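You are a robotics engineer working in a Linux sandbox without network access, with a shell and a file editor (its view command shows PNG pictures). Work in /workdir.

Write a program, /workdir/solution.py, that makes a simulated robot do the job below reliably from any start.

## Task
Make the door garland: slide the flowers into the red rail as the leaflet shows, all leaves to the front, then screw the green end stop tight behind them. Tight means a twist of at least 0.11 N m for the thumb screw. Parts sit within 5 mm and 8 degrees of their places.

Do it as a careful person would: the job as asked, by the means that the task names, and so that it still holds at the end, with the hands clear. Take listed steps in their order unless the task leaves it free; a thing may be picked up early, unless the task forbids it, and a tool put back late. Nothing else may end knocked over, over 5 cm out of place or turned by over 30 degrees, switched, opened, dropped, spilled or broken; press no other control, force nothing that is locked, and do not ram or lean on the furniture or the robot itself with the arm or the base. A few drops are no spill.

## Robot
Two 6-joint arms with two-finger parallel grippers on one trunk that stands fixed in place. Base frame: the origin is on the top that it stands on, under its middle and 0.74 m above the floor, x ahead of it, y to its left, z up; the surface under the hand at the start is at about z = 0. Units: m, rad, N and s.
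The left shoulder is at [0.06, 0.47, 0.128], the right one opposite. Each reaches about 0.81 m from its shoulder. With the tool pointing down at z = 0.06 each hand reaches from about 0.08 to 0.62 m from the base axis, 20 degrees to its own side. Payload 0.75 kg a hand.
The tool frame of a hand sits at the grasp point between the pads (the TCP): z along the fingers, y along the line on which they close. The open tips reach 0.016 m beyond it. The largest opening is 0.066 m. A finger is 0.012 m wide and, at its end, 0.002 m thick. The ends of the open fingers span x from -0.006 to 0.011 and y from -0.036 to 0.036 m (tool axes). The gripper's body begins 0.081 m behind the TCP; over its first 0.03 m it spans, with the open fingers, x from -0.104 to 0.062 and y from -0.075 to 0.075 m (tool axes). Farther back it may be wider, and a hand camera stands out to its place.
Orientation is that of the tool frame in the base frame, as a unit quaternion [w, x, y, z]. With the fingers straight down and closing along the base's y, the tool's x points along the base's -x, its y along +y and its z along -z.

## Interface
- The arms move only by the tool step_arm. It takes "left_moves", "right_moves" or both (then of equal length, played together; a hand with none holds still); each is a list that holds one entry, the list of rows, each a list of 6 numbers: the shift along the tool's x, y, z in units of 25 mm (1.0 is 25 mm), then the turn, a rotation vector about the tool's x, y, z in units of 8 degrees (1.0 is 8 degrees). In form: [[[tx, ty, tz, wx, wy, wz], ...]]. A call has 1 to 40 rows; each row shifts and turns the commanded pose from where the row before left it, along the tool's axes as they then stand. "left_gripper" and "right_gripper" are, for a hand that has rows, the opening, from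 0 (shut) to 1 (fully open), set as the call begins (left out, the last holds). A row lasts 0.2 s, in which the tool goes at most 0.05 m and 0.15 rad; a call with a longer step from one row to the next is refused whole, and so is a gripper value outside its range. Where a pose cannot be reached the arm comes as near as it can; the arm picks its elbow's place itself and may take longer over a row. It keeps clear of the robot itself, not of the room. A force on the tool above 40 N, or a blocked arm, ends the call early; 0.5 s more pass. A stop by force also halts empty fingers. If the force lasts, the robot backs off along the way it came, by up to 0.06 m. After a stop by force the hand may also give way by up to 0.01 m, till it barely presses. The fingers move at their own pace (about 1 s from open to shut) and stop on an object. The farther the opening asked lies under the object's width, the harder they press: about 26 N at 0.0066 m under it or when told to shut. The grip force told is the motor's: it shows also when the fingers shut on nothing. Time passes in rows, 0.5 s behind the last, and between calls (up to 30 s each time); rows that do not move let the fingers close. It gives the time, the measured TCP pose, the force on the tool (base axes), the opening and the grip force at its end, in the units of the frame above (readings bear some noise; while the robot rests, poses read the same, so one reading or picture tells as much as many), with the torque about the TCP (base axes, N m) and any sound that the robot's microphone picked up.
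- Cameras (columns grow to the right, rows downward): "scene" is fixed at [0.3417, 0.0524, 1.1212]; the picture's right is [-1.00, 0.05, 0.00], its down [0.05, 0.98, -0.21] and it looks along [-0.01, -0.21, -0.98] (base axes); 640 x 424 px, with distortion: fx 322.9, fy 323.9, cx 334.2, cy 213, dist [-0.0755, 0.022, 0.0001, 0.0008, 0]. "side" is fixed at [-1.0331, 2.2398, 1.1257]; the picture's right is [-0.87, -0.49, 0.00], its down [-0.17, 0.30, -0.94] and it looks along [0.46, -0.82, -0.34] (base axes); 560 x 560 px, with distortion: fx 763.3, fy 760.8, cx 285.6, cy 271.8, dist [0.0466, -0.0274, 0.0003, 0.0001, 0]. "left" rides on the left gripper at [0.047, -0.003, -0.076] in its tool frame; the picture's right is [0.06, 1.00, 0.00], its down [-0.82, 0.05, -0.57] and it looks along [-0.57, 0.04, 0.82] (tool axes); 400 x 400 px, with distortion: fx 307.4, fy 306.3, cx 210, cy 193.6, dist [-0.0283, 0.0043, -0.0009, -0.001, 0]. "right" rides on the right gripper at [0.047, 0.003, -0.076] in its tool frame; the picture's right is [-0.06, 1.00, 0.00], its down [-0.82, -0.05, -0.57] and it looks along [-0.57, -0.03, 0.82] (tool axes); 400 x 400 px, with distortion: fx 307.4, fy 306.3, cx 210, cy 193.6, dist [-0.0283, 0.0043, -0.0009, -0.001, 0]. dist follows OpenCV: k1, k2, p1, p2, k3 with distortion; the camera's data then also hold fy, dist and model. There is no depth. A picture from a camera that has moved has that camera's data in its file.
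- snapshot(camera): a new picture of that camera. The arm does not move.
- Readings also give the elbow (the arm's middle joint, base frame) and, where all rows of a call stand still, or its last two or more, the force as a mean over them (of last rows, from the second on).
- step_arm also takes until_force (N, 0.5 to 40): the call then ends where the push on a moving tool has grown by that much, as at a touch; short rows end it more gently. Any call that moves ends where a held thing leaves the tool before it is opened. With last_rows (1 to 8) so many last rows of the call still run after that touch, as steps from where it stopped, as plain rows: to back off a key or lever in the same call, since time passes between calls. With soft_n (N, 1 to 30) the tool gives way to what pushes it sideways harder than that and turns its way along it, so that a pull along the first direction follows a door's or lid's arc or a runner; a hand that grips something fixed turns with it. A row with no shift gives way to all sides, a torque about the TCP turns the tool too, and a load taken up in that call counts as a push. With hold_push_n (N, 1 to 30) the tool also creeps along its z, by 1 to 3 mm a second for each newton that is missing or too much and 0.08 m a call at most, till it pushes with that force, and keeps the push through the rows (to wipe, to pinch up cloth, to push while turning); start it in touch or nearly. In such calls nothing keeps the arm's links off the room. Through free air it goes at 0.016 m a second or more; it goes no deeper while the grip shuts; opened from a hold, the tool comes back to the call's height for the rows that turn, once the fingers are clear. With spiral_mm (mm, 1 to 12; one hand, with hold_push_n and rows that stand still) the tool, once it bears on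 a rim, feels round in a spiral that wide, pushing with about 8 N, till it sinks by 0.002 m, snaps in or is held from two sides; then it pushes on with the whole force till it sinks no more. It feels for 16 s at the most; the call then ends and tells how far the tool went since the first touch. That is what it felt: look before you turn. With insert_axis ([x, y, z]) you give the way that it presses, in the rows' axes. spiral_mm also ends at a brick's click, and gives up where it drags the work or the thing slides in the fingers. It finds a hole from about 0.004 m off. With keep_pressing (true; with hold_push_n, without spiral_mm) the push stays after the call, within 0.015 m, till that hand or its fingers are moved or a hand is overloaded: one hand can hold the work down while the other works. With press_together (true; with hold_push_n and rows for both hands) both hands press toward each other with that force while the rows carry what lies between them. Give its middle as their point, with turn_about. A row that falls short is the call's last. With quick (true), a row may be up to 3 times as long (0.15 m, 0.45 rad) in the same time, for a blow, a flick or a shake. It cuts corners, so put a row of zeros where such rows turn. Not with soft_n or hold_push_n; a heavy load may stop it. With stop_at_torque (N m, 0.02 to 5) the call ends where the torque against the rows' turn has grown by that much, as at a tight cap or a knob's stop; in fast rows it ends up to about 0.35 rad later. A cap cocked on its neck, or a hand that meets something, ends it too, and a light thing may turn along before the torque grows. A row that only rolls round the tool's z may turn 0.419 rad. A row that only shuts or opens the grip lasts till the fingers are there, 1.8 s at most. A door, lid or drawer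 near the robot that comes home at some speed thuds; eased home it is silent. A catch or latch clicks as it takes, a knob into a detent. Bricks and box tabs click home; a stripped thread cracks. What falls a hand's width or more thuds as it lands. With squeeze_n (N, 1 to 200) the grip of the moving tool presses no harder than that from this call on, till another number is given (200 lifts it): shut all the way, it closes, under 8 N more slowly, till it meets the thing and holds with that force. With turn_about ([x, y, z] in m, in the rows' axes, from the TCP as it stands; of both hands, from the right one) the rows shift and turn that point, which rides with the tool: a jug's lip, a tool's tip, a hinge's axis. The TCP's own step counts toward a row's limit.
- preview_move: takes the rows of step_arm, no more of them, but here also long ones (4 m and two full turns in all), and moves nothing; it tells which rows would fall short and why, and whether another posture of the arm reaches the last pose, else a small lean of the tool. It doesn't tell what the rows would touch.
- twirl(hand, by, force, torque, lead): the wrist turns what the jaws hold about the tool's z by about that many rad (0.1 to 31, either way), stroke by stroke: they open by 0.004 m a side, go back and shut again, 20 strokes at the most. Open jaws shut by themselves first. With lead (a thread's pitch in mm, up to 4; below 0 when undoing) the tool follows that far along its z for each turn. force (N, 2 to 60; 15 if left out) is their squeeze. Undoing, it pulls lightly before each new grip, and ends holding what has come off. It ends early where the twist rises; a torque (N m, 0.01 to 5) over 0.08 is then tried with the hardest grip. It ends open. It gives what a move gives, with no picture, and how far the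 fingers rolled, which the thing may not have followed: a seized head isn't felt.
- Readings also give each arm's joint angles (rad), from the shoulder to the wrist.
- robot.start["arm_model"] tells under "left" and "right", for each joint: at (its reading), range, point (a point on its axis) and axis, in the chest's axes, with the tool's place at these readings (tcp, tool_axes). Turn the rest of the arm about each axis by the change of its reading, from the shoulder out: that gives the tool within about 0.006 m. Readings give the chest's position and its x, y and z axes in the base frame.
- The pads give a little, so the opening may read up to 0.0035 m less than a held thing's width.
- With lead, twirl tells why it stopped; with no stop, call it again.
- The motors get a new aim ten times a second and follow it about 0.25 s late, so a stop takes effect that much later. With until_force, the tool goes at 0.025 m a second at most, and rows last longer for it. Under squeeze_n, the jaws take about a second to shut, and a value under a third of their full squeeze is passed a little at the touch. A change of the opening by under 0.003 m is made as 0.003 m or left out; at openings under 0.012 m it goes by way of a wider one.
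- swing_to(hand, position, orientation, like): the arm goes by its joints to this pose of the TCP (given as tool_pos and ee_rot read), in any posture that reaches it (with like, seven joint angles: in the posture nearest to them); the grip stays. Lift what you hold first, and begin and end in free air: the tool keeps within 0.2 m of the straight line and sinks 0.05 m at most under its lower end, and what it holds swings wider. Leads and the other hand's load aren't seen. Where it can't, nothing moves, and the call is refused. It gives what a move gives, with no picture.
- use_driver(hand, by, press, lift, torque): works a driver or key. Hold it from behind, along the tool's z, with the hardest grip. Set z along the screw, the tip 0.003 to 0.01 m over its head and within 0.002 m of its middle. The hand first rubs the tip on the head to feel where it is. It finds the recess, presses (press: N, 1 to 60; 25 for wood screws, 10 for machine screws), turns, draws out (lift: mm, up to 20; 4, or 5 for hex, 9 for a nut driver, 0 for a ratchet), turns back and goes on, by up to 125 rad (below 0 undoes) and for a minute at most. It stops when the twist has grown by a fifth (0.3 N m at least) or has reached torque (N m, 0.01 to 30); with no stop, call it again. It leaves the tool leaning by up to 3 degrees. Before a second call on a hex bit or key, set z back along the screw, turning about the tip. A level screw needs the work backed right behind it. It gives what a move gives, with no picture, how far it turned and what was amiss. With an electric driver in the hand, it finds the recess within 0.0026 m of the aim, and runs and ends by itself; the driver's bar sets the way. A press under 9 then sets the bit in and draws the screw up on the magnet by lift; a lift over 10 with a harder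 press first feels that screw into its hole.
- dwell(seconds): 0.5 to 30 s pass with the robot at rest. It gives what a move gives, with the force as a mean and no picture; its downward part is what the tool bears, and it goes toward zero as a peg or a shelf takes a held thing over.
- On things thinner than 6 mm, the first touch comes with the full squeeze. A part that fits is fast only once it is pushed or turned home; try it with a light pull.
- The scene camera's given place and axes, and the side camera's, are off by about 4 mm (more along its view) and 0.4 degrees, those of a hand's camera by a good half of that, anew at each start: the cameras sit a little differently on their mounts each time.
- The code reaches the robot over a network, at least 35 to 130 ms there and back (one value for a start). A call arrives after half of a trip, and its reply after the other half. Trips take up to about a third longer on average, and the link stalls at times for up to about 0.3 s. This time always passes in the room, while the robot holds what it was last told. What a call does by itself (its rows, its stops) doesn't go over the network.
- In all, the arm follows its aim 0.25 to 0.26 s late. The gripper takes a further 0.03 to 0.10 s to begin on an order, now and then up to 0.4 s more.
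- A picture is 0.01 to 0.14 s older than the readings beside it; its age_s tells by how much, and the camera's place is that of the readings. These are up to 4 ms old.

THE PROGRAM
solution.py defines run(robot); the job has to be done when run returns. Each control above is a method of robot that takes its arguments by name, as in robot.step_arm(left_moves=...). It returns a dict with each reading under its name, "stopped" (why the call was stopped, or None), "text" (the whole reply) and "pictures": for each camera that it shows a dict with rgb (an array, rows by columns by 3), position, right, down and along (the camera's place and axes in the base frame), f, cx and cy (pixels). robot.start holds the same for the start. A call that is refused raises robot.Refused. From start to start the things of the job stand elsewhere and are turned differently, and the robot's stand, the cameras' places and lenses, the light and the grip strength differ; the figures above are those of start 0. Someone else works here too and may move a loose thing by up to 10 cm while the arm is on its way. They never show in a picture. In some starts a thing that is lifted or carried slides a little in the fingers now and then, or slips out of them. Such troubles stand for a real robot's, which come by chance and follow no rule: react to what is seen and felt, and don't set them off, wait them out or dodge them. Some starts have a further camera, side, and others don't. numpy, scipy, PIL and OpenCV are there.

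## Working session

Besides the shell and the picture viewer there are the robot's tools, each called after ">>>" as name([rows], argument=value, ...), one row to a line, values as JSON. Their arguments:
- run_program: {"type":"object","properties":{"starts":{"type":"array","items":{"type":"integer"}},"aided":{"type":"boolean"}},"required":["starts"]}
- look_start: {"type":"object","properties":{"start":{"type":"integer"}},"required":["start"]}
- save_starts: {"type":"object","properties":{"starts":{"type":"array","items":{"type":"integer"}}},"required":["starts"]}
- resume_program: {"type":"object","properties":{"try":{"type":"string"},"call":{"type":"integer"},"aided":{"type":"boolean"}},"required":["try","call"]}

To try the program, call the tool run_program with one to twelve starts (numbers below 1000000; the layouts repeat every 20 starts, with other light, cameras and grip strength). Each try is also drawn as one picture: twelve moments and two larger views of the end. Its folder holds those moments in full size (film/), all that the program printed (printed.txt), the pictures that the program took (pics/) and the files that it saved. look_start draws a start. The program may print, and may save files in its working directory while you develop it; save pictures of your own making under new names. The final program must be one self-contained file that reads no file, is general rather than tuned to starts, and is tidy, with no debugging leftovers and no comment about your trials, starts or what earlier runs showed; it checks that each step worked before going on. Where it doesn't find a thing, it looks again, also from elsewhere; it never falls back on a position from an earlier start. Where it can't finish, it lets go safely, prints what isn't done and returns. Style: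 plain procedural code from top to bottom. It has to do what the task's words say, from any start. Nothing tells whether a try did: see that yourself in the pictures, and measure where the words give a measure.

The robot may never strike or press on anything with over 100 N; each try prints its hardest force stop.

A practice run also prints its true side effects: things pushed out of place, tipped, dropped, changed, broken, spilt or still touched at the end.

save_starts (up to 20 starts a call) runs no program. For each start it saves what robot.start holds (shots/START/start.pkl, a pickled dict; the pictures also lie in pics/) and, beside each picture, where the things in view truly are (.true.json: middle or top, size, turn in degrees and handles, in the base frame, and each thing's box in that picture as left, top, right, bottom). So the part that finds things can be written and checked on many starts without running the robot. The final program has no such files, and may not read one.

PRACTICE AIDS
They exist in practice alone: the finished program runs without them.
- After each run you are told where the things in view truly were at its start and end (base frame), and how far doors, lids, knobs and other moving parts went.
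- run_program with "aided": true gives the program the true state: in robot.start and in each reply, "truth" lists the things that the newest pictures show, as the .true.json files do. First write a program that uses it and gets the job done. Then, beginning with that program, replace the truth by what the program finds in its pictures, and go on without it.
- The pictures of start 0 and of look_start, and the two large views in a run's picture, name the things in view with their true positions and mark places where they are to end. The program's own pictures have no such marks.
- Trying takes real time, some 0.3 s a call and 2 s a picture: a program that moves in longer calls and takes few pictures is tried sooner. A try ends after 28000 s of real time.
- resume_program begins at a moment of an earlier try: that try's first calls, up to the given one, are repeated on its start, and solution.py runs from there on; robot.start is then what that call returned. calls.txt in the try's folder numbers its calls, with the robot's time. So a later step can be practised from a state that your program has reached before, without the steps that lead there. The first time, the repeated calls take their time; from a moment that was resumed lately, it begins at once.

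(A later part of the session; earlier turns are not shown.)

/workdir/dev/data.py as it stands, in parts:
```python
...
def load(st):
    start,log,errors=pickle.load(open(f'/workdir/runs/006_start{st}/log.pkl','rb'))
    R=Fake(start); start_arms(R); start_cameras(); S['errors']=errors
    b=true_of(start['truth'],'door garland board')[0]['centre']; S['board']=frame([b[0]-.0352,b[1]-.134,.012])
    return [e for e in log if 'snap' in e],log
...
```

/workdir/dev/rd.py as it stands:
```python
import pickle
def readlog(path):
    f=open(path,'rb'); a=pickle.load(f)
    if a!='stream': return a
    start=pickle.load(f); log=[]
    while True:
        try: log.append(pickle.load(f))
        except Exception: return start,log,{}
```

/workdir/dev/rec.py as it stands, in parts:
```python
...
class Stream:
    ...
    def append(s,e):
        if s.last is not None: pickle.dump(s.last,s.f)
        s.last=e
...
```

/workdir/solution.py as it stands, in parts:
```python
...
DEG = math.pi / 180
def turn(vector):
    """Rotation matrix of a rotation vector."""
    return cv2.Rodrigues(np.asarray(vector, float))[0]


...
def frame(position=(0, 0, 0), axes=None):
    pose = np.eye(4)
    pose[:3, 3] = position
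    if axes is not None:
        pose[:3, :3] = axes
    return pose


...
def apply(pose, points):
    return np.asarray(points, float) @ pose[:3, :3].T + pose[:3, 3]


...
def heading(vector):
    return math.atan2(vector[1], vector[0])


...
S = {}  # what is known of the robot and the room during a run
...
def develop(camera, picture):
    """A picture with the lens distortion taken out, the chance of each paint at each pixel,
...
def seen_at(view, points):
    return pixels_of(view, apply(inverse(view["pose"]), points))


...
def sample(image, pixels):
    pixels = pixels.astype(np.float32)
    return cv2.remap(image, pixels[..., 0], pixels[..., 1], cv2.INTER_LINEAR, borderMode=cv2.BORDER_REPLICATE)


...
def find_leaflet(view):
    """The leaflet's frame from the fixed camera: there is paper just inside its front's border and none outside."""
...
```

```bash
cd /workdir && sed -n 1010,1420p solution.py
```

```text
        inside = ((pixels > 0) & (pixels < view["size"] - 1)).all(-1) & (seen[..., 2] > 0.03)
        weight = inside * sample(view["free"].astype(np.float32), pixels) / (0.1 + (seen ** 2).sum(-1))
        total += weight * sample(view["paints"][paint] ** 2, pixels)
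        count += weight
    total, count = (cv2.GaussianBlur(values, (0, 0), radius) for values in (total, count))
    return total / (count + 1.0), count


def spots_of(views, kind, middle, half):
    """Places within a rectangle where a kind's main colour shows, the clearest first."""
    xs, ys = (np.arange(m - h, m + h, 0.003) for m, h in zip(middle, half))
    points = np.stack([*np.meshgrid(xs, ys), np.zeros((len(ys), len(xs)))], -1)
    points[..., 2] = ground(points.reshape(-1, 3)).reshape(points.shape[:2]) + 0.016
    share = share_map(views, kind, points, 2.2)[0]
    share -= 0.7 * cv2.GaussianBlur(share, (0, 0), 12)
    peaks = np.argwhere((share == cv2.dilate(share, np.ones((11, 11)))) & (share > 0.12))
    spots = [points[row, column] for row, column in sorted(peaks, key=lambda peak: -share[tuple(peak)])]
    if kind == GOLD:  # the rail's lips are of the same brass
        places = [apply(inverse(S["board"]), spot) for spot in spots]
        return [spot for spot, (x, y, _) in zip(spots, places) if not (abs(x) < 0.022 and 0.01 < y < 0.38)]
    return spots


def best_views(views, spot, count=3):
    def worth(view):
        pixels = seen_at(view, spot + 0.02 * np.array([X, -X, Y, -Y, 0 * X, 2 * X, -2 * X, 2 * Y, -2 * Y]))
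        pixels = pixels[((pixels > 0) & (pixels < view["size"] - 1)).all(1)].astype(int)
        return view["free"][pixels[:, 1], pixels[:, 0]].sum() ** 2 / np.linalg.norm(spot - view["pose"][:3, 3])
    return [view for view in sorted(views, key=worth, reverse=True)[:count] if worth(view) > 20]


def match(views, parts, pose, found):
    """How well a pose explains the pictures, from -1 to 1, and the area that it explains.
    Both the colours and the share of edges found count; where the colours are plainly right, the edges less."""
    gain, area = overlap(views, parts, pose)
    quality = gain / (area + 60)
    return min(quality, found + 0.1 + max(0.0, quality - 0.75)), gain


def sharpen(views, kind, pose, others=(), reaches=(6, 4, 3, 3)):
    """Fits a thing's edges. One that stands nearly upright on a flat is taken to stand just so."""
    parts, middle = KINDS[kind]["parts"], KINDS[kind]["middle"]
    lean = 0.03 if kind == GREEN else 0.1
    pose, found, _ = fit(views, parts, pose, [0.004, 0.004, 0.002, lean, lean, 0.1], middle, reaches, 3, others)
    if angle_between(pose[:3, 2], Z) < 8 * DEG and kind != GOLD:
        upright = frame(pose[:3, 3], turn(shortest_turn(pose[:3, 2], Z)) @ pose[:3, :3])
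        heights = ground(apply(upright, parts[0]["points"] * 0.8))
        if heights.max() == np.median(heights) and abs(heights.max() - pose[2, 3]) < 0.004:
            upright, as_found, _ = fit(views, parts, at_height(upright, heights.max()),
                                       [0.002, 0.002, 0.0002, 0.002, 0.002, 0.1], np.zeros(3), (4, 3, 3), 3, others)
            if as_found > found - 0.1:
                return upright, as_found
    return pose, found


def judged(views, kind, pose, others=()):
    """A thing with its pose fitted, and how well that explains the pictures."""
    pose, found = sharpen(views, kind, pose, others)
    quality, gain = match(views, KINDS[kind]["parts"], pose, found)
    return {"kind": kind, "pose": pose, "gain": gain, "quality": quality}


def thing_at(views, kind, spot):
    """The thing of this kind that best explains the pictures near a spot: upright if that fits, else any way up."""
    parts, middle = KINDS[kind]["parts"], KINDS[kind]["middle"]

    def best_of(centre, tilts, ways, spread, rounds):
        groups = [[turn(yaw * DEG * Z) @ turn(tilt * DEG * X) @ turn(way * DEG * Z) for yaw in range(0, 360, 12)]
                  for tilt in tilts for way in ways]
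        groups = [[set_down(kind, frame(centre - axes @ middle, axes)) for axes in group] for group in groups]
        spreads = np.array([0.003, 0.003, 0, spread, spread, 0.15])
        best = search(views, parts, groups, spreads, middle, rounds, lambda pose: set_down(kind, pose))
        return judged(views, kind, best)

    thing = best_of(spot, [90 if kind == GOLD else 0], [0], 0, 6)
    for attempt in range(6):
        if thing["quality"] > (0.75 if attempt < 2 else 0.65) or (attempt and thing["gain"] < 200):
            break
        if attempt:
            spot = apply(thing["pose"], middle) + 0.002 * math.sqrt(attempt - 1) * CHANCE.normal(size=3)
        ways = np.array([0] if kind == GOLD else [0, 90] if kind in (WHITE, GREEN) else [0, 90, 180, 270])
        tipped = best_of(spot, (22, 75, 105, 140, 175), ways + 30 * (attempt // 2), 0.12, 9)
        if tipped["gain"] > 1.05 * thing["gain"]:
            thing = tipped
    return thing


def next_place():
    """How far along the rail the next flower belongs."""
    return LAST_PLACE - FOOT_LENGTH * len(S["fixed"])


def flower_in_rail(views, kind, start):
    """A flower in the rail beyond start, known by what shows of it over the lips; or None."""
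    crown = KINDS[kind]["parts"][2:]
    for view in views:
        free_pixels(view, S["fixed"])
    pose = max((S["rail"] @ frame([0, y, RAIL_FLOOR]) for y in np.arange(start, next_place() + 0.006, 0.002)),
               key=lambda pose: overlap(views, crown, pose)[0])
    pose, found, _ = fit(views, crown, pose, [0.001, 0.003, 0.0005, 0.01, 0.01, 0.03], reaches=(4, 3, 3), spacing=3)
    quality, gain = match(views, crown, pose, found)
    return {"kind": kind, "pose": pose} if quality > 0.45 and gain > 150 else None


def is_under_lips(thing):
    pose = inverse(S["rail"]) @ thing["pose"]
    x, y, z = pose[:3, 3]
    in_channel = abs(x) < 0.005 and 0.012 < y < 0.37 and z < RAIL_FLOOR + 0.004
    return thing["kind"] in ORDER and in_channel and tilt_of(pose) < 20 * DEG


def standing_screw(views):
    """The screw, if it stands in its holder or in the end stop; else None."""
    places = [S["board"] @ frame(np.array([*POST, 4.3]) * MM)]
    if len(S["fixed"]) > len(ORDER):
        places.append(S["rail"] @ frame((RAIL_FLOOR - 0.0015) * Z))
    for pose in places:
        gain, area = overlap(best_views(views, apply(pose, 0.04 * Z)), KINDS[GOLD]["parts"][3:], pose)
        if gain > 0.3 * area + 60:
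            return {"kind": GOLD, "pose": pose}
    return None


def find_things(views, wanted, known, middle=(0.36, -0.07), half=(0.28, 0.48)):
    """Looks for things of the wanted kinds (a list, with repeats) that are not yet known."""
    things = []
    for kind in KINDS:
        for view in views:
            free_pixels(view, known + things)
        screw = kind == GOLD and kind in wanted and standing_screw(views)
        if screw:
            things.append(screw)
            continue
        count, tried, likely = wanted.count(kind), [], []
        for _ in range(count + 4):
            if sum(thing["quality"] > 0.65 and thing["gain"] > 1300 for thing in likely) >= count:
                break
            spots = [spot for spot in spots_of(views, kind, middle, half)
                     if all(np.linalg.norm(spot - other) > 0.02 for other in tried)]
            if not spots:
                break
            tried.append(spots[0])
            near = best_views(views, spots[0])
            thing = thing_at(near, kind, spots[0]) if near else {"quality": 0, "gain": 0}
            if thing["quality"] > 0.45 and thing["gain"] > 200:
                likely.append(thing)
                for view in views:
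                    mask_out(view, KINDS[kind]["parts"], thing["pose"])
        things += sorted(likely, key=lambda thing: -thing["quality"] * thing["gain"])[:count]
    return things


def map_clutter(views):
    """Takes whatever is neither bare table, board nor a known thing for a heap up to 0.07 m high."""
    xs, ys = (corner + FIELD_CELL * np.arange(size) for corner, size in zip(FIELD_CORNER, FIELD_SIZE))
    points = np.stack([*np.meshgrid(xs, ys), np.zeros((len(ys), len(xs)))], -1)
    for view in views:
        free_pixels(view, S["loose"] + S["fixed"])
    share, count = share_map(views, WOOD, points, 1.5)
    heap = ((share < 0.4) & (count > 1)).astype(np.uint8)
    on_board = (ground(points.reshape(-1, 3)) > 0).reshape(heap.shape).astype(np.uint8)
    heap[cv2.dilate(on_board, np.ones((7, 7))) > 0] = 0
    for thing in S["loose"]:
        for x, y in (apply(thing["pose"], KINDS[thing["kind"]]["wire"])[:, :2] - FIELD_CORNER) / FIELD_CELL:
            cv2.circle(heap, (round(x), round(y)), 2, 0, -1)
    heap = cv2.morphologyEx(heap, cv2.MORPH_OPEN, np.ones((5, 5)))
    S["clutter"] = np.minimum(0.07, 0.9 * FIELD_CELL * cv2.distanceTransform(heap, cv2.DIST_L2, 3))


def is_gone(view, thing):
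    """Whether a picture shows bare table or board where a thing should be."""
    middle = apply(thing["pose"], KINDS[thing["kind"]]["middle"])
    seen = apply(inverse(view["pose"]), middle + 0.004 * np.array([X, -X, Y, -Y, 0 * X]))
    pixels = pixels_of(view, seen)
    if (seen[:, 2] < 0.03).any() or (pixels < 8).any() or (pixels > view["size"] - 9).any():
        return False
    return sample(view["paints"][WOOD if ground(middle[None])[0] == 0 else BLUE], pixels[None]).min() > 0.9


# ---------------------------------------------------------------- planning grasps and places

PAD, TIP = 0.003, 0.0161  # the pads' middle along the tool's x, and the finger tips along its z
PITCH_RANGE = (-50 * DEG, 38 * DEG)
SCREW_PITCHES = (-56 * DEG, -29 * DEG)  # at these the camera sees the tip past the knob
HOVER = 0.045
ALL_ROUND = range(0, 360, 15)


def grips_of(kind):
    """Where a kind can be taken: the part, the height on its axis, the width there, how far the tips
    reach past it (all in millimetres), the ways that the camera may face, and what speaks against it."""
    if kind == GOLD:
        return [(3, 40.2, 24.4, 4.5, ALL_ROUND, 0), (1, 19.2, 13.8, 3, ALL_ROUND, 2), (0, 8, 4.4, 3, ALL_ROUND, 3)]
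    if kind == GREEN:
        return [(0, 12, 19.8, 4, (90, 270), 0), (0, 12, 38, 4, (0, 180), 2)]
    head = (4, 23.5, 28.5, 6, ALL_ROUND, 0) if kind == WHITE else (4, 22, 31, 6, ALL_ROUND, 0)
    return [head, (0, 1.6, 38, 4, (0, 180), 2), (0, 1.6, 20, 4, (90, 270), 2)]


@functools.cache
def grasps_of(kind):
    """All the ways to take a kind, as poses of the tool in the thing's frame."""
    grasps = []
    for number, height, width, depth, ways, cost in grips_of(kind):
        rest = [piece for k, piece in enumerate(KINDS[kind]["parts"]) if k != number and not (kind == GOLD and k > 3)]
        rest = solid(rest, 0.005)
        for way in ways:
            for pitch in range(-175, 181, 5):
                pose = frame([0, 0, height * MM], down(way * DEG, pitch * DEG)) @ frame([-PAD, 0, depth * MM - TIP])
                askew = 0 if kind == GOLD else 2.5 * abs(math.cos(way * DEG))
                grasps.append({"pose": pose, "width": width * MM, "rest": rest, "pitch": pitch * DEG, "cost": cost,
                               "askew": askew, "soft": number == 4 and kind != WHITE})
    return grasps


def fits_the_thing(grasp):
    """Whether the fingers, shut or open, and the hand miss the thing's other parts."""
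    if "fits" not in grasp:
        shut, wide = (fingers_at(round(grasp["width"] / MM) + more) for more in (0, 16))
        cases = (shut, 0, 0.001), (wide, 0, 0.001), (wide, 0.012, 0.001), (BODY, 0, 0.005)
        grasp["fits"] = all(gap_between(shape, backed(grasp["pose"], back), grasp["rest"], np.eye(4)) > least
                            for shape, back, least in cases)
    return grasp["fits"]


def others_than(thing):
    return [other for other in S["loose"] + S["fixed"] if other is not thing]


def lean_cost(pose):
    return (angle_between(pose[:3, 2], -Z) / (35 * DEG)) ** 2


def visit(hand, pose, width, things):
    """What it costs to have the hand at a pose round a thing of this width, and how wide it can open there."""
    stations = [pose, backed(pose, 0.015), backed(pose, HOVER)]
    above = [at_height(pose, 0.125), at_height(stations[2], 0.125)]
    if not all(can_reach(hand, station) for station in stations + above):
        return math.inf, width
    best = math.inf, width
    for spare, cost in ((0.02, 0), (0.012, 1), (0.007, 3)):
        if cost < best[0]:
            room = 0.008
            for station in stations:
                room = min(room, room_for_hand(station, width + spare, things)) if room > 0 else room
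            if room > 0:
                best = min(best, (cost + 4 * max(0.0, 1 - room / 0.006), width + spare))
    return best


def cheapest(options, cost_of, most=math.inf):
    """The best of (least cost, option) pairs. cost_of gives an option's further cost and a result."""
    best = most, None
    for least, option in sorted(options, key=lambda entry: entry[0]):
        if least >= best[0] - 0.3:
            break
        more, result = cost_of(option)
        if least + more < best[0]:
            best = least + more, result
    return best


def times_tried(pose):
    """How often the hand has gone for a grasp much like this one, so that what fails is not done over and over."""
    return sum(math.dist(other[:3, 3], pose[:3, 3]) < 0.02 and np.sum(other[:3, :3] * pose[:3, :3]) > 2.8
               for other in S["tried"])


def usable_grasps(thing):
    """The grasps that come from above and close nearly level, with the tool's pose and a first cost."""
    for grasp in grasps_of(thing["kind"]):
        pose = thing["pose"] @ grasp["pose"]
        if pose[2, 2] < -0.55 and abs(pose[2, 1]) < 0.45:
            yield grasp, pose, grasp["cost"] + lean_cost(pose) + 3 * abs(pose[2, 1]) + 3 * times_tried(pose)


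def plan_delivery(thing, goals):
    """The best way for the right hand to take a thing straight to one of some poses: its cost and the plan."""
    things = others_than(thing)

    def take_cost(option):
        grasp, pose = option
        if not can_reach("right", pose) or not fits_the_thing(grasp):
            return math.inf, None
        cost, width = visit("right", pose, grasp["width"], things)
        if cost == math.inf:
            return cost, None
        more, goal = cheapest([(0, goal) for goal in goals],
                              lambda goal: (visit("right", goal @ grasp["pose"], grasp["width"], things)[0], goal))
        return cost + more, {"hand": "right", "thing": thing, "grasp": grasp, "width": width, "goal": goal}

    low, high = SCREW_PITCHES if thing["kind"] == GOLD else (-26 * DEG, 26 * DEG)
    options = [(cost + grasp["askew"] + lean_cost(grasp["pose"]), (grasp, pose))
               for grasp, pose, cost in usable_grasps(thing) if low < grasp["pitch"] < high and not grasp["cost"]]
    return cheapest(options, take_cost, 12 if thing["kind"] == GOLD else 6)


def in_lane(kind, pose, margin=0.0):
    """Whether a thing is in the way of the flowers, their leaves or the finger that slides them along."""
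    x, y, z = apply(inverse(S["board"]) @ pose, KINDS[kind]["wire"]).T
    along = (y > -0.035 - margin) & (y < 0.365 - 0.038 * len(S["fixed"]) + margin)
    return (along & (x < 0.021 + margin) & (x > np.where(z > 0.0135, -0.088, -0.018) - margin)).any()


def put_pitch(kind, hold):
    """The tool's pitch that sets a held thing down best: upright, or a screw on its side; and the tilt that is left."""
    upright = math.atan2(hold[0, 2], -hold[2, 2])
    wanted = upright - math.copysign(math.pi / 2, upright) if kind == GOLD else upright
    pitch = float(np.clip(wanted, *PITCH_RANGE))
    return pitch, abs(wanted - pitch)


def free_spots(thing, hand):
    """Level places with room around them, and what speaks against each."""
    taken = np.vstack([apply(other["pose"], KINDS[other["kind"]]["wire"][::3]) for other in others_than(thing)]
                      + [apply(S["board"], POST_SHAPE["wire"])])
    ring = 0.026 * np.array([X, Y, -X, -Y, X + Y, X - Y, Y - X, -X - Y])
    spots = []
    for x in np.arange(0.13, 0.48, 0.015):
        for y in np.arange(-0.42, 0.3, 0.015):
            spot = np.array([x, y, 0.0])
            heights = ground(spot + ring)
            spot[2] = heights[0]
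            nearest = np.linalg.norm(taken[:, :2] - spot[:2], axis=1).min()
            spans = [math.dist(spot[:2], shoulder(side)[:2]) for side in (hand, "right")]
            if np.ptp(heights) == 0 and spot[2] <= BOARD_TOP and nearest > 0.035 and 0.25 < spans[0] < 0.585:
                cost = (5 * math.dist(spot, thing["pose"][:3, 3]) + 60 * max(0, 0.07 - nearest)
                        + sum(min(6, 30 * max(0, span - 0.5)) for span in spans) + 4 * (spans[1] > 0.58))
                spots.append((cost, spot))
    return spots


def plan_put_down(hand, thing, hold, width, spots):
    """Where to set a held thing down out of the way, so that the right hand can take it from there: cost and pose."""
    kind, things = thing["kind"], others_than(thing)
    pitch = put_pitch(kind, hold)[0]

    def cost_at(option):
        spot, yaw = option
        axes = down(yaw, pitch) @ hold[:3, :3]
        if kind != GOLD and angle_between(axes[:, 2], Z) < 10 * DEG:
            axes = turn(shortest_turn(axes[:, 2], Z)) @ axes
        goal = frame(spot - axes @ KINDS[kind]["middle"] + 0.02 * Z, axes)
        if not can_reach(hand, goal @ inverse(hold)):
            return math.inf, None
        goal = set_down(kind, goal)
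        points = apply(goal, KINDS[kind]["wire"])
        if (in_lane(kind, goal, 0.012) or abs(points[:, 2].min() - spot[2]) > 0.0005 or height_over(points) < -0.001
                or gap_between(KINDS[kind], goal, TENT, S["leaflet"]) < 0.025
                or gap_between(KINDS[kind], goal, MAST, np.eye(4)) < 0.025):
            return math.inf, None
        room = room_from_things(KINDS[kind], goal, things)
        if room < 0.012:
            return math.inf, None
        cost = visit(hand, goal @ inverse(hold), width, things)[0] + 100 * (0.03 - room)
        if cost < math.inf and kind == GOLD:
            regrasp = frame(apply(goal, [0, 0, 0.04]), down(heading(goal[:3, 2]), 38 * DEG)) @ frame([-PAD, 0, -0.012])
            cost += min(8, visit("right", regrasp, 0.025, things)[0])
        elif cost < math.inf and tilt_of(goal) < 25 * DEG:
            regrasps = [frame(spot + 0.032 * Z, down(heading(goal[:3, 0]) + way * DEG)) for way in (90, -90)]
            cost += min(4, *(visit("right", pose, 0.031, things)[0] for pose in regrasps))
        return cost, goal

    yaw_now = heading(-(thing["pose"] @ inverse(hold))[:3, 0])
    return cheapest([(cost + 0.002 * abs(swing), (spot, yaw_now + swing * DEG)) for cost, spot in spots
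                     for swing in range(-180, 180, 30)], cost_at, 25)


def plan_relay(thing):
    """The best way for either hand to stand a thing up, as far as one step can, at a better place."""
    things = others_than(thing)
    spots = {hand: free_spots(thing, hand) for hand in HANDS}

    def take_cost(option):
        hand, grasp, pose = option
        if not can_reach(hand, pose) or not fits_the_thing(grasp):
            return math.inf, None
        cost, width = visit(hand, pose, grasp["width"], things)
        return cost, {"hand": hand, "thing": thing, "grasp": grasp, "width": width}

    options = []
    for grasp, pose, cost in usable_grasps(thing):
        pitch, left = put_pitch(thing["kind"], inverse(grasp["pose"]))
        cost += 0.3 * grasp["askew"] + (pitch / (35 * DEG)) ** 2 + left / (6 * DEG)
        options += [(cost + 2 * (hand == "left"), (hand, grasp, pose)) for hand in HANDS]
    for _ in range(6):
        plan = cheapest(options, take_cost)[1]
        if not plan:
            return None
        hand, grasp = plan["hand"], plan["grasp"]
        plan["goal"] = plan_put_down(hand, thing, inverse(grasp["pose"]), grasp["width"], spots[hand])[1]
        if plan["goal"] is not None:
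            return plan
        options = [(cost, (side, other, pose)) for cost, (side, other, pose) in options
                   if side != hand or abs(other["pitch"] - grasp["pitch"]) > 0.1]
    return None


# ---------------------------------------------------------------- travelling, taking and setting down

TRAVEL_HEIGHT = 0.075
SOFT_GRIP, FIRM_GRIP = 3, 20
PARK = {hand: frame([0.2, 0.36 * SIDE[hand], 0.26], down(-0.5 * SIDE[hand], 0.2)) for hand in HANDS}
WAYPOINTS = {hand: [frame([0.27, 0.22 * SIDE[hand], 0.13], down(yaw * DEG * SIDE[hand])) for yaw in (-50, 40, -140)]
             for hand in HANDS}

# Places to look from: x, y, z, and the camera's yaw and pitch in degrees.
LOOKOUTS = {
    "right": [(.20, -.28, .26, 20, 15), (.33, -.40, .26, -10, 15), (.45, -.38, .29, 150, 30), (.42, -.22, .29, 170, 35),
              (.40, -.07, .29, 180, 35), (.17, -.05, .27, 180, 25), (.16, -.17, .24, 90, 5), (.29, -.17, .20, 100, 10)],
    "left": [(.20, .27, .26, -20, 15), (.45, .29, .29, -160, 30), (.41, .12, .29, -175, 35), (.17, .10, .27, -180, 25),
```

```bash
cd /workdir && sed -n 1420,1680p solution.py
```

```text
    "left": [(.20, .27, .26, -20, 15), (.45, .29, .29, -160, 30), (.41, .12, .29, -175, 35), (.17, .10, .27, -180, 25),
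             (.30, .20, .20, -100, 10)]}


class Setback(Exception):
    """A step did not work out; the things have to be looked at afresh."""


def expect(condition, trouble):
    if not condition:
        raise Setback(trouble)


def go(hand, poses, speed):
    stopped = move(hand, poses, speed)
    expect(not stopped, f"the {hand} arm was stopped: {stopped}")


def lifted(pose):
    """A pose raised till the hand and its load pass over everything that lies about."""
    points = [fingers_at(66)["wire"], BODY["wire"]]
    if S["held"]:
        points.append(apply(S["held"]["hold"], KINDS[S["held"]["kind"]]["wire"]))
    return shifted(pose, max(0.0, TRAVEL_HEIGHT - apply(pose, np.vstack(points))[:, 2].min()) * Z)


def route(hand, pose, speed):
    """A way to a pose that the arm can follow clear of the leaflet and the mast, or None."""
    start, end = lifted(tool(hand)), lifted(pose)
    ways = [[]] + [[via] for via in WAYPOINTS[hand]]
    ways += [[frame(WAYPOINTS[hand][0][:3, 3], start[:3, :3]), frame(WAYPOINTS[hand][0][:3, 3], end[:3, :3])]]
    ways += [[first, second] for first in WAYPOINTS[hand] for second in WAYPOINTS[hand] if first is not second]
    least = min(0.015, room_from_furniture(start) - 0.002, room_from_furniture(end) - 0.002)
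    for vias in ways:
        stops = [start, *vias, end]
        path = [lifted(step) for a, b in zip(stops, stops[1:]) for step in straight_path(hand, a, b, 0.9 * speed)]
        if all(can_reach(hand, step, -0.02) and room_from_furniture(step) > least for step in path):
            return [start, *path, pose]
    return None


def park(hand):
    if math.dist(tool(hand)[:3, 3], PARK[hand][:3, 3]) > 0.05:
        go(hand, route(hand, PARK[hand], 0.22) or [lifted(tool(hand)), PARK[hand]], 0.22)


def travel(hand, pose):
    park(HANDS[hand == "left"])
    speed = 0.14 if S["held"] else 0.22
    path = route(hand, pose, speed)
    expect(path, f"the {hand} hand has no way to its place")
    go(hand, path, speed)


def arrive(hand, pose, way, point=(0, 0, 0), within=0.0006):
    """Goes the last bit to a pose along a direction, in steps that keep the joints turning the same way."""
    go(hand, [shifted(pose, -0.016 * way)], 0.08)
    settle(hand, shifted(pose, -0.012 * way), point, 0.001, 3, way)
    go(hand, [shifted(pose, -0.003 * way)], 0.05)
    return settle(hand, pose, point, within)


def survey():
    """Looks the table over with both hands and finds all the things that are not yet in their places."""
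    wanted = STEPS[len(S["fixed"]):]
    S["loose"], views = [], []
    aside = min(S["surveys"], 1) * turn(2.4 * S["surveys"] * Z) @ X  # each further survey looks from other places
    for hand in ("left", "right"):
        set_grip(hand, FULL_OPENING, rest=0)
        for x, y, z, yaw, pitch in LOOKOUTS[hand]:
            pose = frame([x, y, z] + 0.03 * aside, down((yaw + 20 * aside[1]) * DEG, pitch * DEG))
            if room_from_furniture(pose) > 0.015 and can_reach(hand, pose):
                travel(hand, pose)
                views.append((hand, read_joints(hand), look(hand)))
    for hand, q, view in views:
        view["pose"] = camera_at(hand, q, S["errors"][hand])
    views = [view for _, _, view in views]
    sliding = wanted[0] in ORDER and flower_in_rail(views, wanted[0], 0.014)
    things = [sliding] if sliding and is_under_lips(sliding) else []
    things += find_things(views, wanted[len(things):], S["fixed"] + things)
    S["loose"] = things
    map_clutter(views)
    S["stale"], S["surveys"] = False, S["surveys"] + 1


def check_places(view, skip=None):
    gone = [thing for thing in S["loose"] if thing is not skip and is_gone(view, thing)]
    expect(not gone, "a thing is no longer where it was")


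def look_closely(hand, thing):
    """Finds a thing anew near its last place, from several sides."""
    middle = apply(thing["pose"], KINDS[thing["kind"]]["middle"])
    yaw, views = heading(middle - shoulder(hand)), []
    set_grip(hand, FULL_OPENING, rest=0)
    for swing, pitch in ((0, -15), (70, 0), (-70, 0), (180, 25), (0, -35), (120, 15), (-120, 15)):
        axes = down(yaw + swing * DEG, pitch * DEG)
        pose = frame(middle - 0.085 * axes[:, 2] + 0.02 * axes[:, 0], axes)
        if len(views) < 3 and can_reach(hand, lifted(pose)) and room_from_furniture(lifted(pose)) > 0.015:
            travel(hand, lifted(pose))
            views.append(look(hand))
    found = find_things(views, [thing["kind"]], others_than(thing), middle[:2], (0.045, 0.045)) if views else []
    expect(found, f"the {KINDS[thing['kind']]['name']} is not where it was")
    thing.update(found[0], checked=True)


def recognise(view, thing):
    """Corrects a thing's pose by a picture; tells whether the picture shows it about where it was."""
    others = others_than(thing) + load_in(view)
    free_pixels(view, others)
    seen = judged([view], thing["kind"], thing["pose"], placed_models(others))
    change = step_between(thing["pose"], seen["pose"], KINDS[thing["kind"]]["middle"])
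    least = 0.3 if thing.pop("checked", False) else 0.55
    if seen["quality"] < least or np.linalg.norm(change[:3]) > 0.006 or np.linalg.norm(change[3:]) > 12 * DEG:
        return False
    thing.update(seen)
    return True


def take(plan):
    """Picks a thing up. Tells whether it did; if not, the thing lay otherwise than the plan took it to."""
    hand, thing, grasp = plan["hand"], plan["thing"], plan["grasp"]
    S["tried"].append(thing["pose"] @ grasp["pose"])
    set_grip(hand, FULL_OPENING, rest=0)
    travel(hand, backed(thing["pose"] @ grasp["pose"], HOVER))
    view = look(hand)
    check_places(view)
    if not recognise(view, thing):
        look_closely(hand, thing)
        return False
    pose = thing["pose"] @ grasp["pose"]
    set_grip(hand, plan["width"], rest=0)
    arrive(hand, pose, pose[:3, 2], (PAD, 0, TIP))
    set_grip(hand, 0, rest=8, squeeze_n=FIRM_GRIP if thing["kind"] in (GREEN, GOLD) else SOFT_GRIP)
    expect(0.72 * grasp["width"] < opening(hand) < grasp["width"] + 0.005,
           f"the fingers missed the {KINDS[thing['kind']]['name']}")
    hold = inverse(tool(hand)) @ thing["pose"]
    hold[1, 3] = inverse(grasp["pose"])[1, 3]
    S["loose"] = [other for other in S["loose"] if other is not thing]
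    S["held"] = {"kind": thing["kind"], "thing": thing, "hold": hold, "hand": hand,
                 "width": grasp["width"], "soft": grasp["soft"]}
    go(hand, [shifted(tool(hand), 0.02 * Z)], 0.05)
    return True


def look_at_load(hand):
    """Takes a picture and measures how the thing now sits in the fingers."""
    held = S["held"]
    name, parts = KINDS[held["kind"]]["name"], KINDS[held["kind"]]["parts"]
    expect(opening(hand) > 0.5 * held["width"], f"the {name} slipped out of the fingers")
    if held["soft"]:
        parts = squashed(parts, held["hold"][1, :3], min(1.0, opening(hand) / 0.0325))
    view = look(hand)
    free_pixels(view, [], 0.14)
    centre = apply(inverse(held["hold"]), [PAD, 0, TIP - 0.005])
    axes = np.kron(np.eye(2), view["tool"][:3, :3])
    firmness = axes @ np.diag(np.array([0.003, 0.0007, 0.002, 0.04, 0.08, 0.06]) ** -2.0) @ axes.T

    def refined(guess):
        pose, found, _ = fit([view], parts, guess, firmness, centre, (8, 5, 3, 3), 3)
        gain, area = overlap([view], parts, pose)
        return min(gain / (area + 60) + 0.1, found), pose

    before = view["tool"] @ held["hold"]
    quality, pose = refined(before)
    if quality < 0.7:
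        slides = [nudged(before, axes @ [x * MM, 0, z * MM, 0, swing * DEG, 0], centre)
                  for x in (-6, -3, 0, 3, 6) for z in (-3, 0, 3, 6, 9) for swing in range(-60, 61, 10)]
        slides.sort(key=lambda pose: -overlap([view], parts, pose)[0])
        other = max(map(refined, slides[:3]), key=lambda entry: entry[0])
        if other[0] > quality + 0.1:
            quality, pose = other
    expect(quality > 0.3, f"the {name} is not to be seen in the fingers")
    held["hold"] = inverse(view["tool"]) @ pose
    return view


def let_go(hand):
    """Opens round the held thing, draws back and looks at it."""
    held = S["held"]
    thing, pose = held["thing"], tool(hand)
    thing["pose"] = pose @ held["hold"]
    width = visit(hand, pose, held["width"], others_than(thing))[1]
    set_grip(hand, max(width, held["width"] + 0.007), rest=4)
    S["held"] = None
    S["loose"].append(thing)
    go(hand, [backed(pose, 0.025)], 0.06)
    set_grip(hand, FULL_OPENING, rest=0)
    go(hand, [backed(pose, HOVER)], 0.06)
    view = look(hand)
    if not recognise(view, thing):
        look_closely(hand, thing)
    return view


def put_down(hand, goal=None):
    """Sets the held thing down at a pose on the table, or wherever there is room for it."""
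    held = S["held"]
    thing = held["thing"]
    if goal is not None:
        pose = goal @ inverse(held["hold"])
        travel(hand, shifted(pose, 0.025 * Z))
        check_places(look_at_load(hand))
        moved = pose @ held["hold"]
        if angle_between(moved[:3, 2], goal[:3, 2]) > 10 * DEG:
            goal = None
        elif tilt_of(goal) > DEG:
            goal = set_down(thing["kind"], moved)
    if goal is None:
        goal = plan_put_down(hand, thing, held["hold"], held["width"], free_spots(thing, hand))[1]
        expect(goal is not None, "there is no room to set a thing down")
        travel(hand, shifted(goal @ inverse(held["hold"]), 0.025 * Z))
    arrive(hand, shifted(goal @ inverse(held["hold"]), 0.001 * Z), -Z, held["hold"][:3, 3], 0.001)
    let_go(hand)


def relay(thing):
    """Moves a thing to a better place or, if no hand can take it, a neighbour that may hem it in."""
    shape = KINDS[thing["kind"]]
    neighbours = [other for other in S["loose"] if other is not thing and not is_under_lips(other)
                  and gap_between(shape, thing["pose"], KINDS[other["kind"]], other["pose"]) < 0.025]
    plan = next(filter(None, map(plan_relay, [thing] + neighbours)), None)
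    if plan and take(plan):
        put_down(plan["hand"], plan["goal"])
    expect(plan and plan["thing"] is thing, f"no hand can take the {shape['name']}")


def recover():
    """Sets down what is held, where there is room or else where it came from, and draws both hands up."""
    held = S["held"]
    for goal in (None, held["thing"]["pose"]) if held else ():
        if S["held"] and opening(held["hand"]) > 0.5 * held["width"]:
            with contextlib.suppress(Setback):
                put_down(held["hand"], goal)
    S["held"], S["stale"] = None, True
    for hand in HANDS:
        if tool(hand)[2, 3] < 0.15:
            set_grip(hand, min(FULL_OPENING, opening(hand) + 0.012), rest=3)
            move(hand, [backed(tool(hand), 0.025), lifted(backed(tool(hand), 0.025))], 0.06)


# ---------------------------------------------------------------- the job

TWIST = 0.2  # N m, with a margin over the 0.11 that counts as tight


def rail_in(view):
    """The rail's frame as a picture shows it; the rail has a little play in its blocks."""
    others = placed_models(S["loose"] + S["fixed"] + load_in(view)) + [(BOARD_PARTS[2:], S["board"])]
    spread = [0.001, 0.001, 0.0003, 0.001, 0.001, 0.004]
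    pose, found, _ = fit([view], RAIL_PARTS, S["board"], spread, reaches=(5, 3, 3), spacing=3, others=others)
    return pose if found > 0.4 else S["rail"]


def bay_poses(kind):
    """The poses of a thing, in the rail's frame, at which it is to be let go."""
    if kind == GOLD:
        return [frame([0, 0, RAIL_FLOOR], turn(yaw * DEG * Z)) for yaw in ALL_ROUND]
    place = [0, -0.0005 if kind == GREEN else 0.002, RAIL_FLOOR]
    return [frame(place, turn(yaw * Z)) for yaw in ([0, math.pi] if kind in (WHITE, GREEN) else [0])]
```

```bash
cd /workdir && ls shots | tr '\n' ' ' && cat > dev/leaf1.py <<'E'
import pickle,glob,sys
exec(open('/workdir/solution.py').read())
exec(open('/workdir/dev/rd.py').read())
rows=[]
def face(ys,ss):
    # point on the front face: y along, s up the slope
    L=math.hypot(0.097,0.265)
    Y_,S_=np.meshgrid(ys,ss)
    return np.stack([-0.097+S_*0.097/L,Y_,S_*0.265/L],-1)
for d in sorted(glob.glob('/workdir/runs/018*'))[:8]:
    start,log,_=readlog(d+'/log.pkl')
    e=[e for e in log if e['call']=='snapshot' and 'scene' in e['out'].get('pictures',{})][0]
    S.update(wood={})
    v=develop('scene',e['out']['pictures']['scene'])
    pose=find_leaflet(v)
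    P=face(np.arange(0.22,-0.22,-0.001),np.arange(0.29,-0.01,-0.001))
    im=sample(v['rgb'],seen_at(v,apply(pose,P)))
    rows.append(np.clip(im,0,255).astype(np.uint8))
    print(d,pose[:3,3].round(3),round(heading(pose[:3,0])/DEG,1))
im=np.vstack([np.hstack(rows[i:i+4]) for i in range(0,8,4)])
cv2.imwrite('/workdir/v/m.png',im[...,::-1])
E
python dev/leaf1.py
```

```text
0 1 10 11 12 13 14 15 16 17 18 19 2 3 4 5 6 7 8 9 /workdir/runs/018_start41 [ 0.585 -0.024 -0.   ] 2.7
/workdir/runs/018_start42 [ 0.618 -0.054  0.   ] 0.1
/workdir/runs/018_start43 [ 0.609 -0.012  0.   ] -1.5
/workdir/runs/018_start44 [ 0.627 -0.04  -0.   ] -3.0
/workdir/runs/018_start45 [ 0.613 -0.025  0.   ] 0.6
/workdir/runs/018_start46 [ 0.625 -0.041  0.   ] -1.3
/workdir/runs/018_start47 [ 0.618 -0.039 -0.   ] 1.3
/workdir/runs/018_start48 [ 0.624 -0.001 -0.   ] -0.9
```

View /workdir/v/m.png

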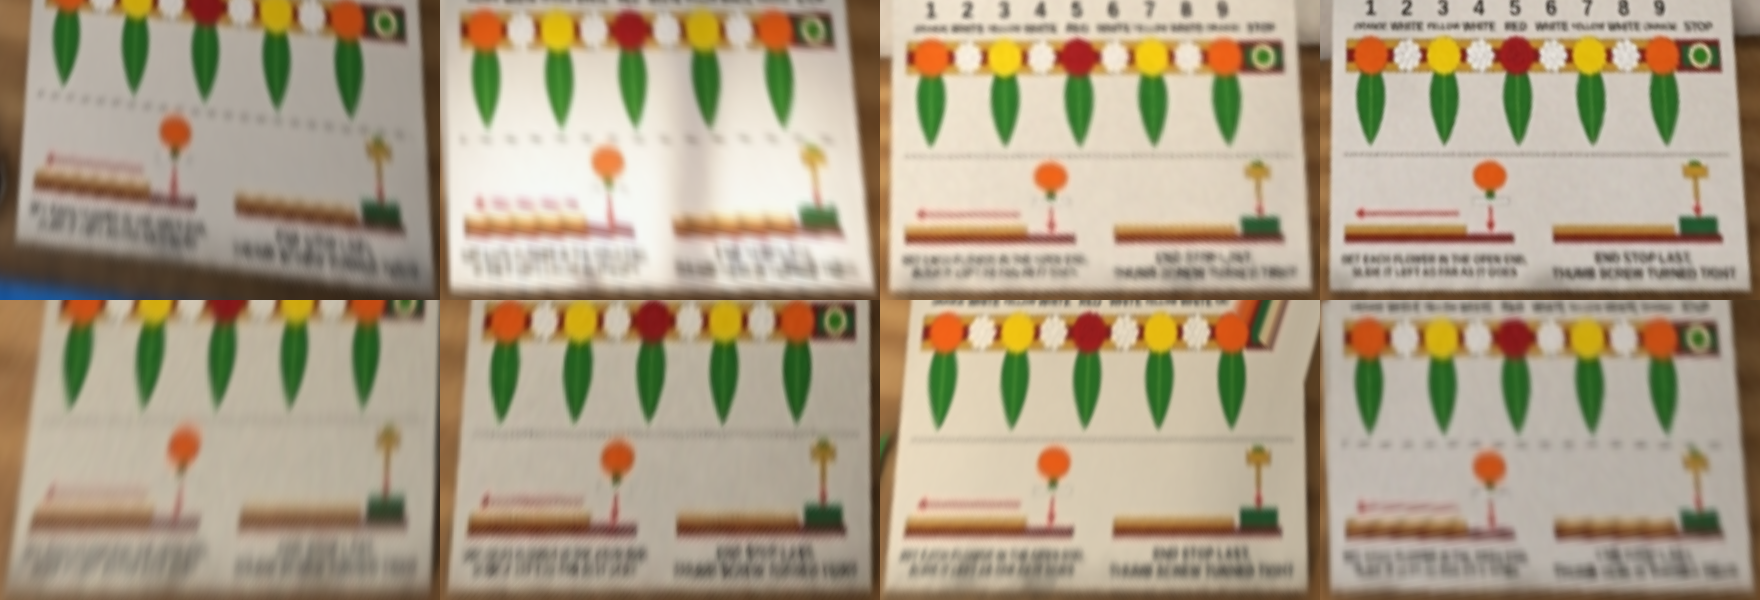

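```bash
cd /workdir && cat dev/rd.py && cat > dev/leaf0.py <<'E'
import pickle,glob,sys,json
exec(open('/workdir/dev/rd.py').read())
out=[]
for d in sorted(glob.glob('/workdir/runs/018*')):
    start,log,_=readlog(d+'/log.pkl')
    e=[e for e in log if e['call']=='snapshot' and 'scene' in e['out'].get('pictures',{})][0]
    t=[t for t in e['out']['truth'] if 'leaflet' in str(t.get('name','')).lower() or 'card' in str(t.get('name','')).lower()]
    if not out: print(t, [t.get('name') for t in e['out']['truth']])
    out.append((d[-11:],e['out']['pictures']['scene'],t[0] if t else None))
for n in range(20):
    st=pickle.load(open(f'/workdir/shots/{n}/start.pkl','rb'))
    f=glob.glob(f'/workdir/shots/{n}/pics/*scene*.true.json')[0]
    tr=json.load(open(f))
    tr=tr if isinstance(tr,list) else tr.get('things',tr)
    t=[t for t in tr if 'leaflet' in str(t.get('name','')).lower()]
    out.append((f'shot{n}',st['pictures']['scene'],t[0] if t else None))
pickle.dump(out,open('/workdir/dev/leafs.pkl','wb'))
for n,p,t in out: print(n,t and {k:v for k,v in t.items() if k not in('name','box')})
E
python dev/leaf0.py | cut -c1-400
```

```text
import pickle
def readlog(path):
    f=open(path,'rb'); a=pickle.load(f)
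    if a!='stream': return a
    start=pickle.load(f); log=[]
    while True:
        try: log.append(pickle.load(f))
        except Exception: return start,log,{}
[] ['marigold slider', 'jasmine slider', 'marigold slider', 'jasmine slider', 'rose slider', 'jasmine slider', 'marigold slider', 'jasmine slider', 'marigold slider', 'end stop', 'thumb screw', 'silk kerchief', 'red tape gun', 'garland rail', 'door garland board']
018_start41 None
018_start42 None
018_start43 None
018_start44 None
018_start45 None
018_start46 None
018_start47 None
018_start48 None
018_start49 None
018_start50 None
018_start51 None
018_start52 None
shot0 {'centre': [0.609, -0.003, 0.133], 'size': [0.42, 0.193, 0.265], 'yaw': -90.0, 'tilt': 0, 'foot_top_z': [0.0, 0.265]}
shot1 {'centre': [0.598, -0.028, 0.133], 'size': [0.42, 0.193, 0.265], 'yaw': -90.0, 'tilt': 0, 'foot_top_z': [0.0, 0.265]}
shot2 {'centre': [0.611, -0.053, 0.133], 'size': [0.42, 0.193, 0.265], 'yaw': -90.0, 'tilt': 0, 'foot_top_z': [0.0, 0.265]}
shot3 None
shot4 {'centre': [0.621, -0.045, 0.133], 'size': [0.42, 0.193, 0.265], 'yaw': -93.0, 'tilt': 0, 'foot_top_z': [0.0, 0.265]}
shot5 {'centre': [0.616, -0.032, 0.133], 'size': [0.42, 0.193, 0.265], 'yaw': -89.0, 'tilt': 0, 'foot_top_z': [0.0, 0.265]}
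shot6 {'centre': [0.619, -0.046, 0.133], 'size': [0.42, 0.193, 0.265], 'yaw': -91.0, 'tilt': 0, 'foot_top_z': [0.0, 0.265]}
shot7 {'centre': [0.606, -0.029, 0.133], 'size': [0.42, 0.193, 0.265], 'yaw': -88.0, 'tilt': 0, 'foot_top_z': [0.0, 0.265]}
shot8 {'centre': [0.623, 0.0, 0.133], 'size': [0.42, 0.193, 0.265], 'yaw': -90.0, 'tilt': 0, 'foot_top_z': [0.0, 0.265]}
shot9 {'centre': [0.608, -0.031, 0.133], 'size': [0.42, 0.193, 0.265], 'yaw': -90.0, 'tilt': 0, 'foot_top_z': [0.0, 0.265]}
shot10 {'centre': [0.629, 0.001, 0.133], 'size': [0.42, 0.193, 0.265], 'yaw': -91.0, 'tilt': 0, 'foot_top_z': [0.0, 0.265]}
shot11 {'centre': [0.62, -0.05, 0.133], 'size': [0.42, 0.193, 0.265], 'yaw': -90.0, 'tilt': 0, 'foot_top_z': [0.0, 0.265]}
shot12 {'centre': [0.627, -0.053, 0.133], 'size': [0.42, 0.193, 0.265], 'yaw': -90.0, 'tilt': 0, 'foot_top_z': [0.0, 0.265]}
shot13 {'centre': [0.613, -0.029, 0.133], 'size': [0.42, 0.193, 0.265], 'yaw': -92.0, 'tilt': 0, 'foot_top_z': [0.0, 0.265]}
shot14 {'centre': [0.609, -0.056, 0.133], 'size': [0.42, 0.193, 0.265], 'yaw': -92.0, 'tilt': 0, 'foot_top_z': [0.0, 0.265]}
shot15 {'centre': [0.626, -0.042, 0.133], 'size': [0.42, 0.193, 0.265], 'yaw': -90.0, 'tilt': 0, 'foot_top_z': [0.0, 0.265]}
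shot16 {'centre': [0.618, -0.044, 0.133], 'size': [0.42, 0.193, 0.265], 'yaw': -86.0, 'tilt': 0, 'foot_top_z': [0.0, 0.265]}
shot17 {'centre': [0.562, -0.025, 0.133], 'size': [0.42, 0.193, 0.265], 'yaw': -86.0, 'tilt': 0, 'foot_top_z': [0.0, 0.265]}
shot18 {'centre': [0.615, -0.019, 0.133], 'size': [0.42, 0.193, 0.265], 'yaw': -94.0, 'tilt': 0, 'foot_top_z': [0.0, 0.265]}
shot19 {'centre': [0.609, -0.022, 0.133], 'size': [0.42, 0.193, 0.265], 'yaw': -89.0, 'tilt': 0, 'foot_top_z': [0.0, 0.265]}
```

```bash
cd /workdir && cat > dev/leaf2.py <<'E'
import pickle,glob,sys
exec(open('/workdir/solution.py').read())
D=pickle.load(open('/workdir/dev/leafs.pkl','rb'))
lean=float(sys.argv[1])*DEG
rows=[]
for n,p,t in D[12:]:
    if not t: continue
    S.update(wood={})
    v=develop('scene',p)
    pose=frame([*t['centre'][:2],0],turn((t['yaw']+90)*DEG*Z))
    Y_,S_=np.meshgrid(np.arange(0.23,-0.23,-0.0015),np.arange(0.34,-0.02,-0.0015))
    P=np.stack([-0.0965+S_*math.sin(lean),Y_,S_*math.cos(lean)],-1)
    im=np.clip(sample(v['rgb'],seen_at(v,apply(pose,P))),0,255).astype(np.uint8)
    cv2.putText(im,n,(2,12),0,0.4,(255,0,255))
    rows.append(im)
rows=rows[:15]
im=np.vstack([np.hstack(rows[i:i+5]) for i in range(0,15,5)])
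cv2.imwrite('/workdir/v/m.png',im[...,::-1])
E
python dev/leaf2.py 35
```

```text
(no output)
```

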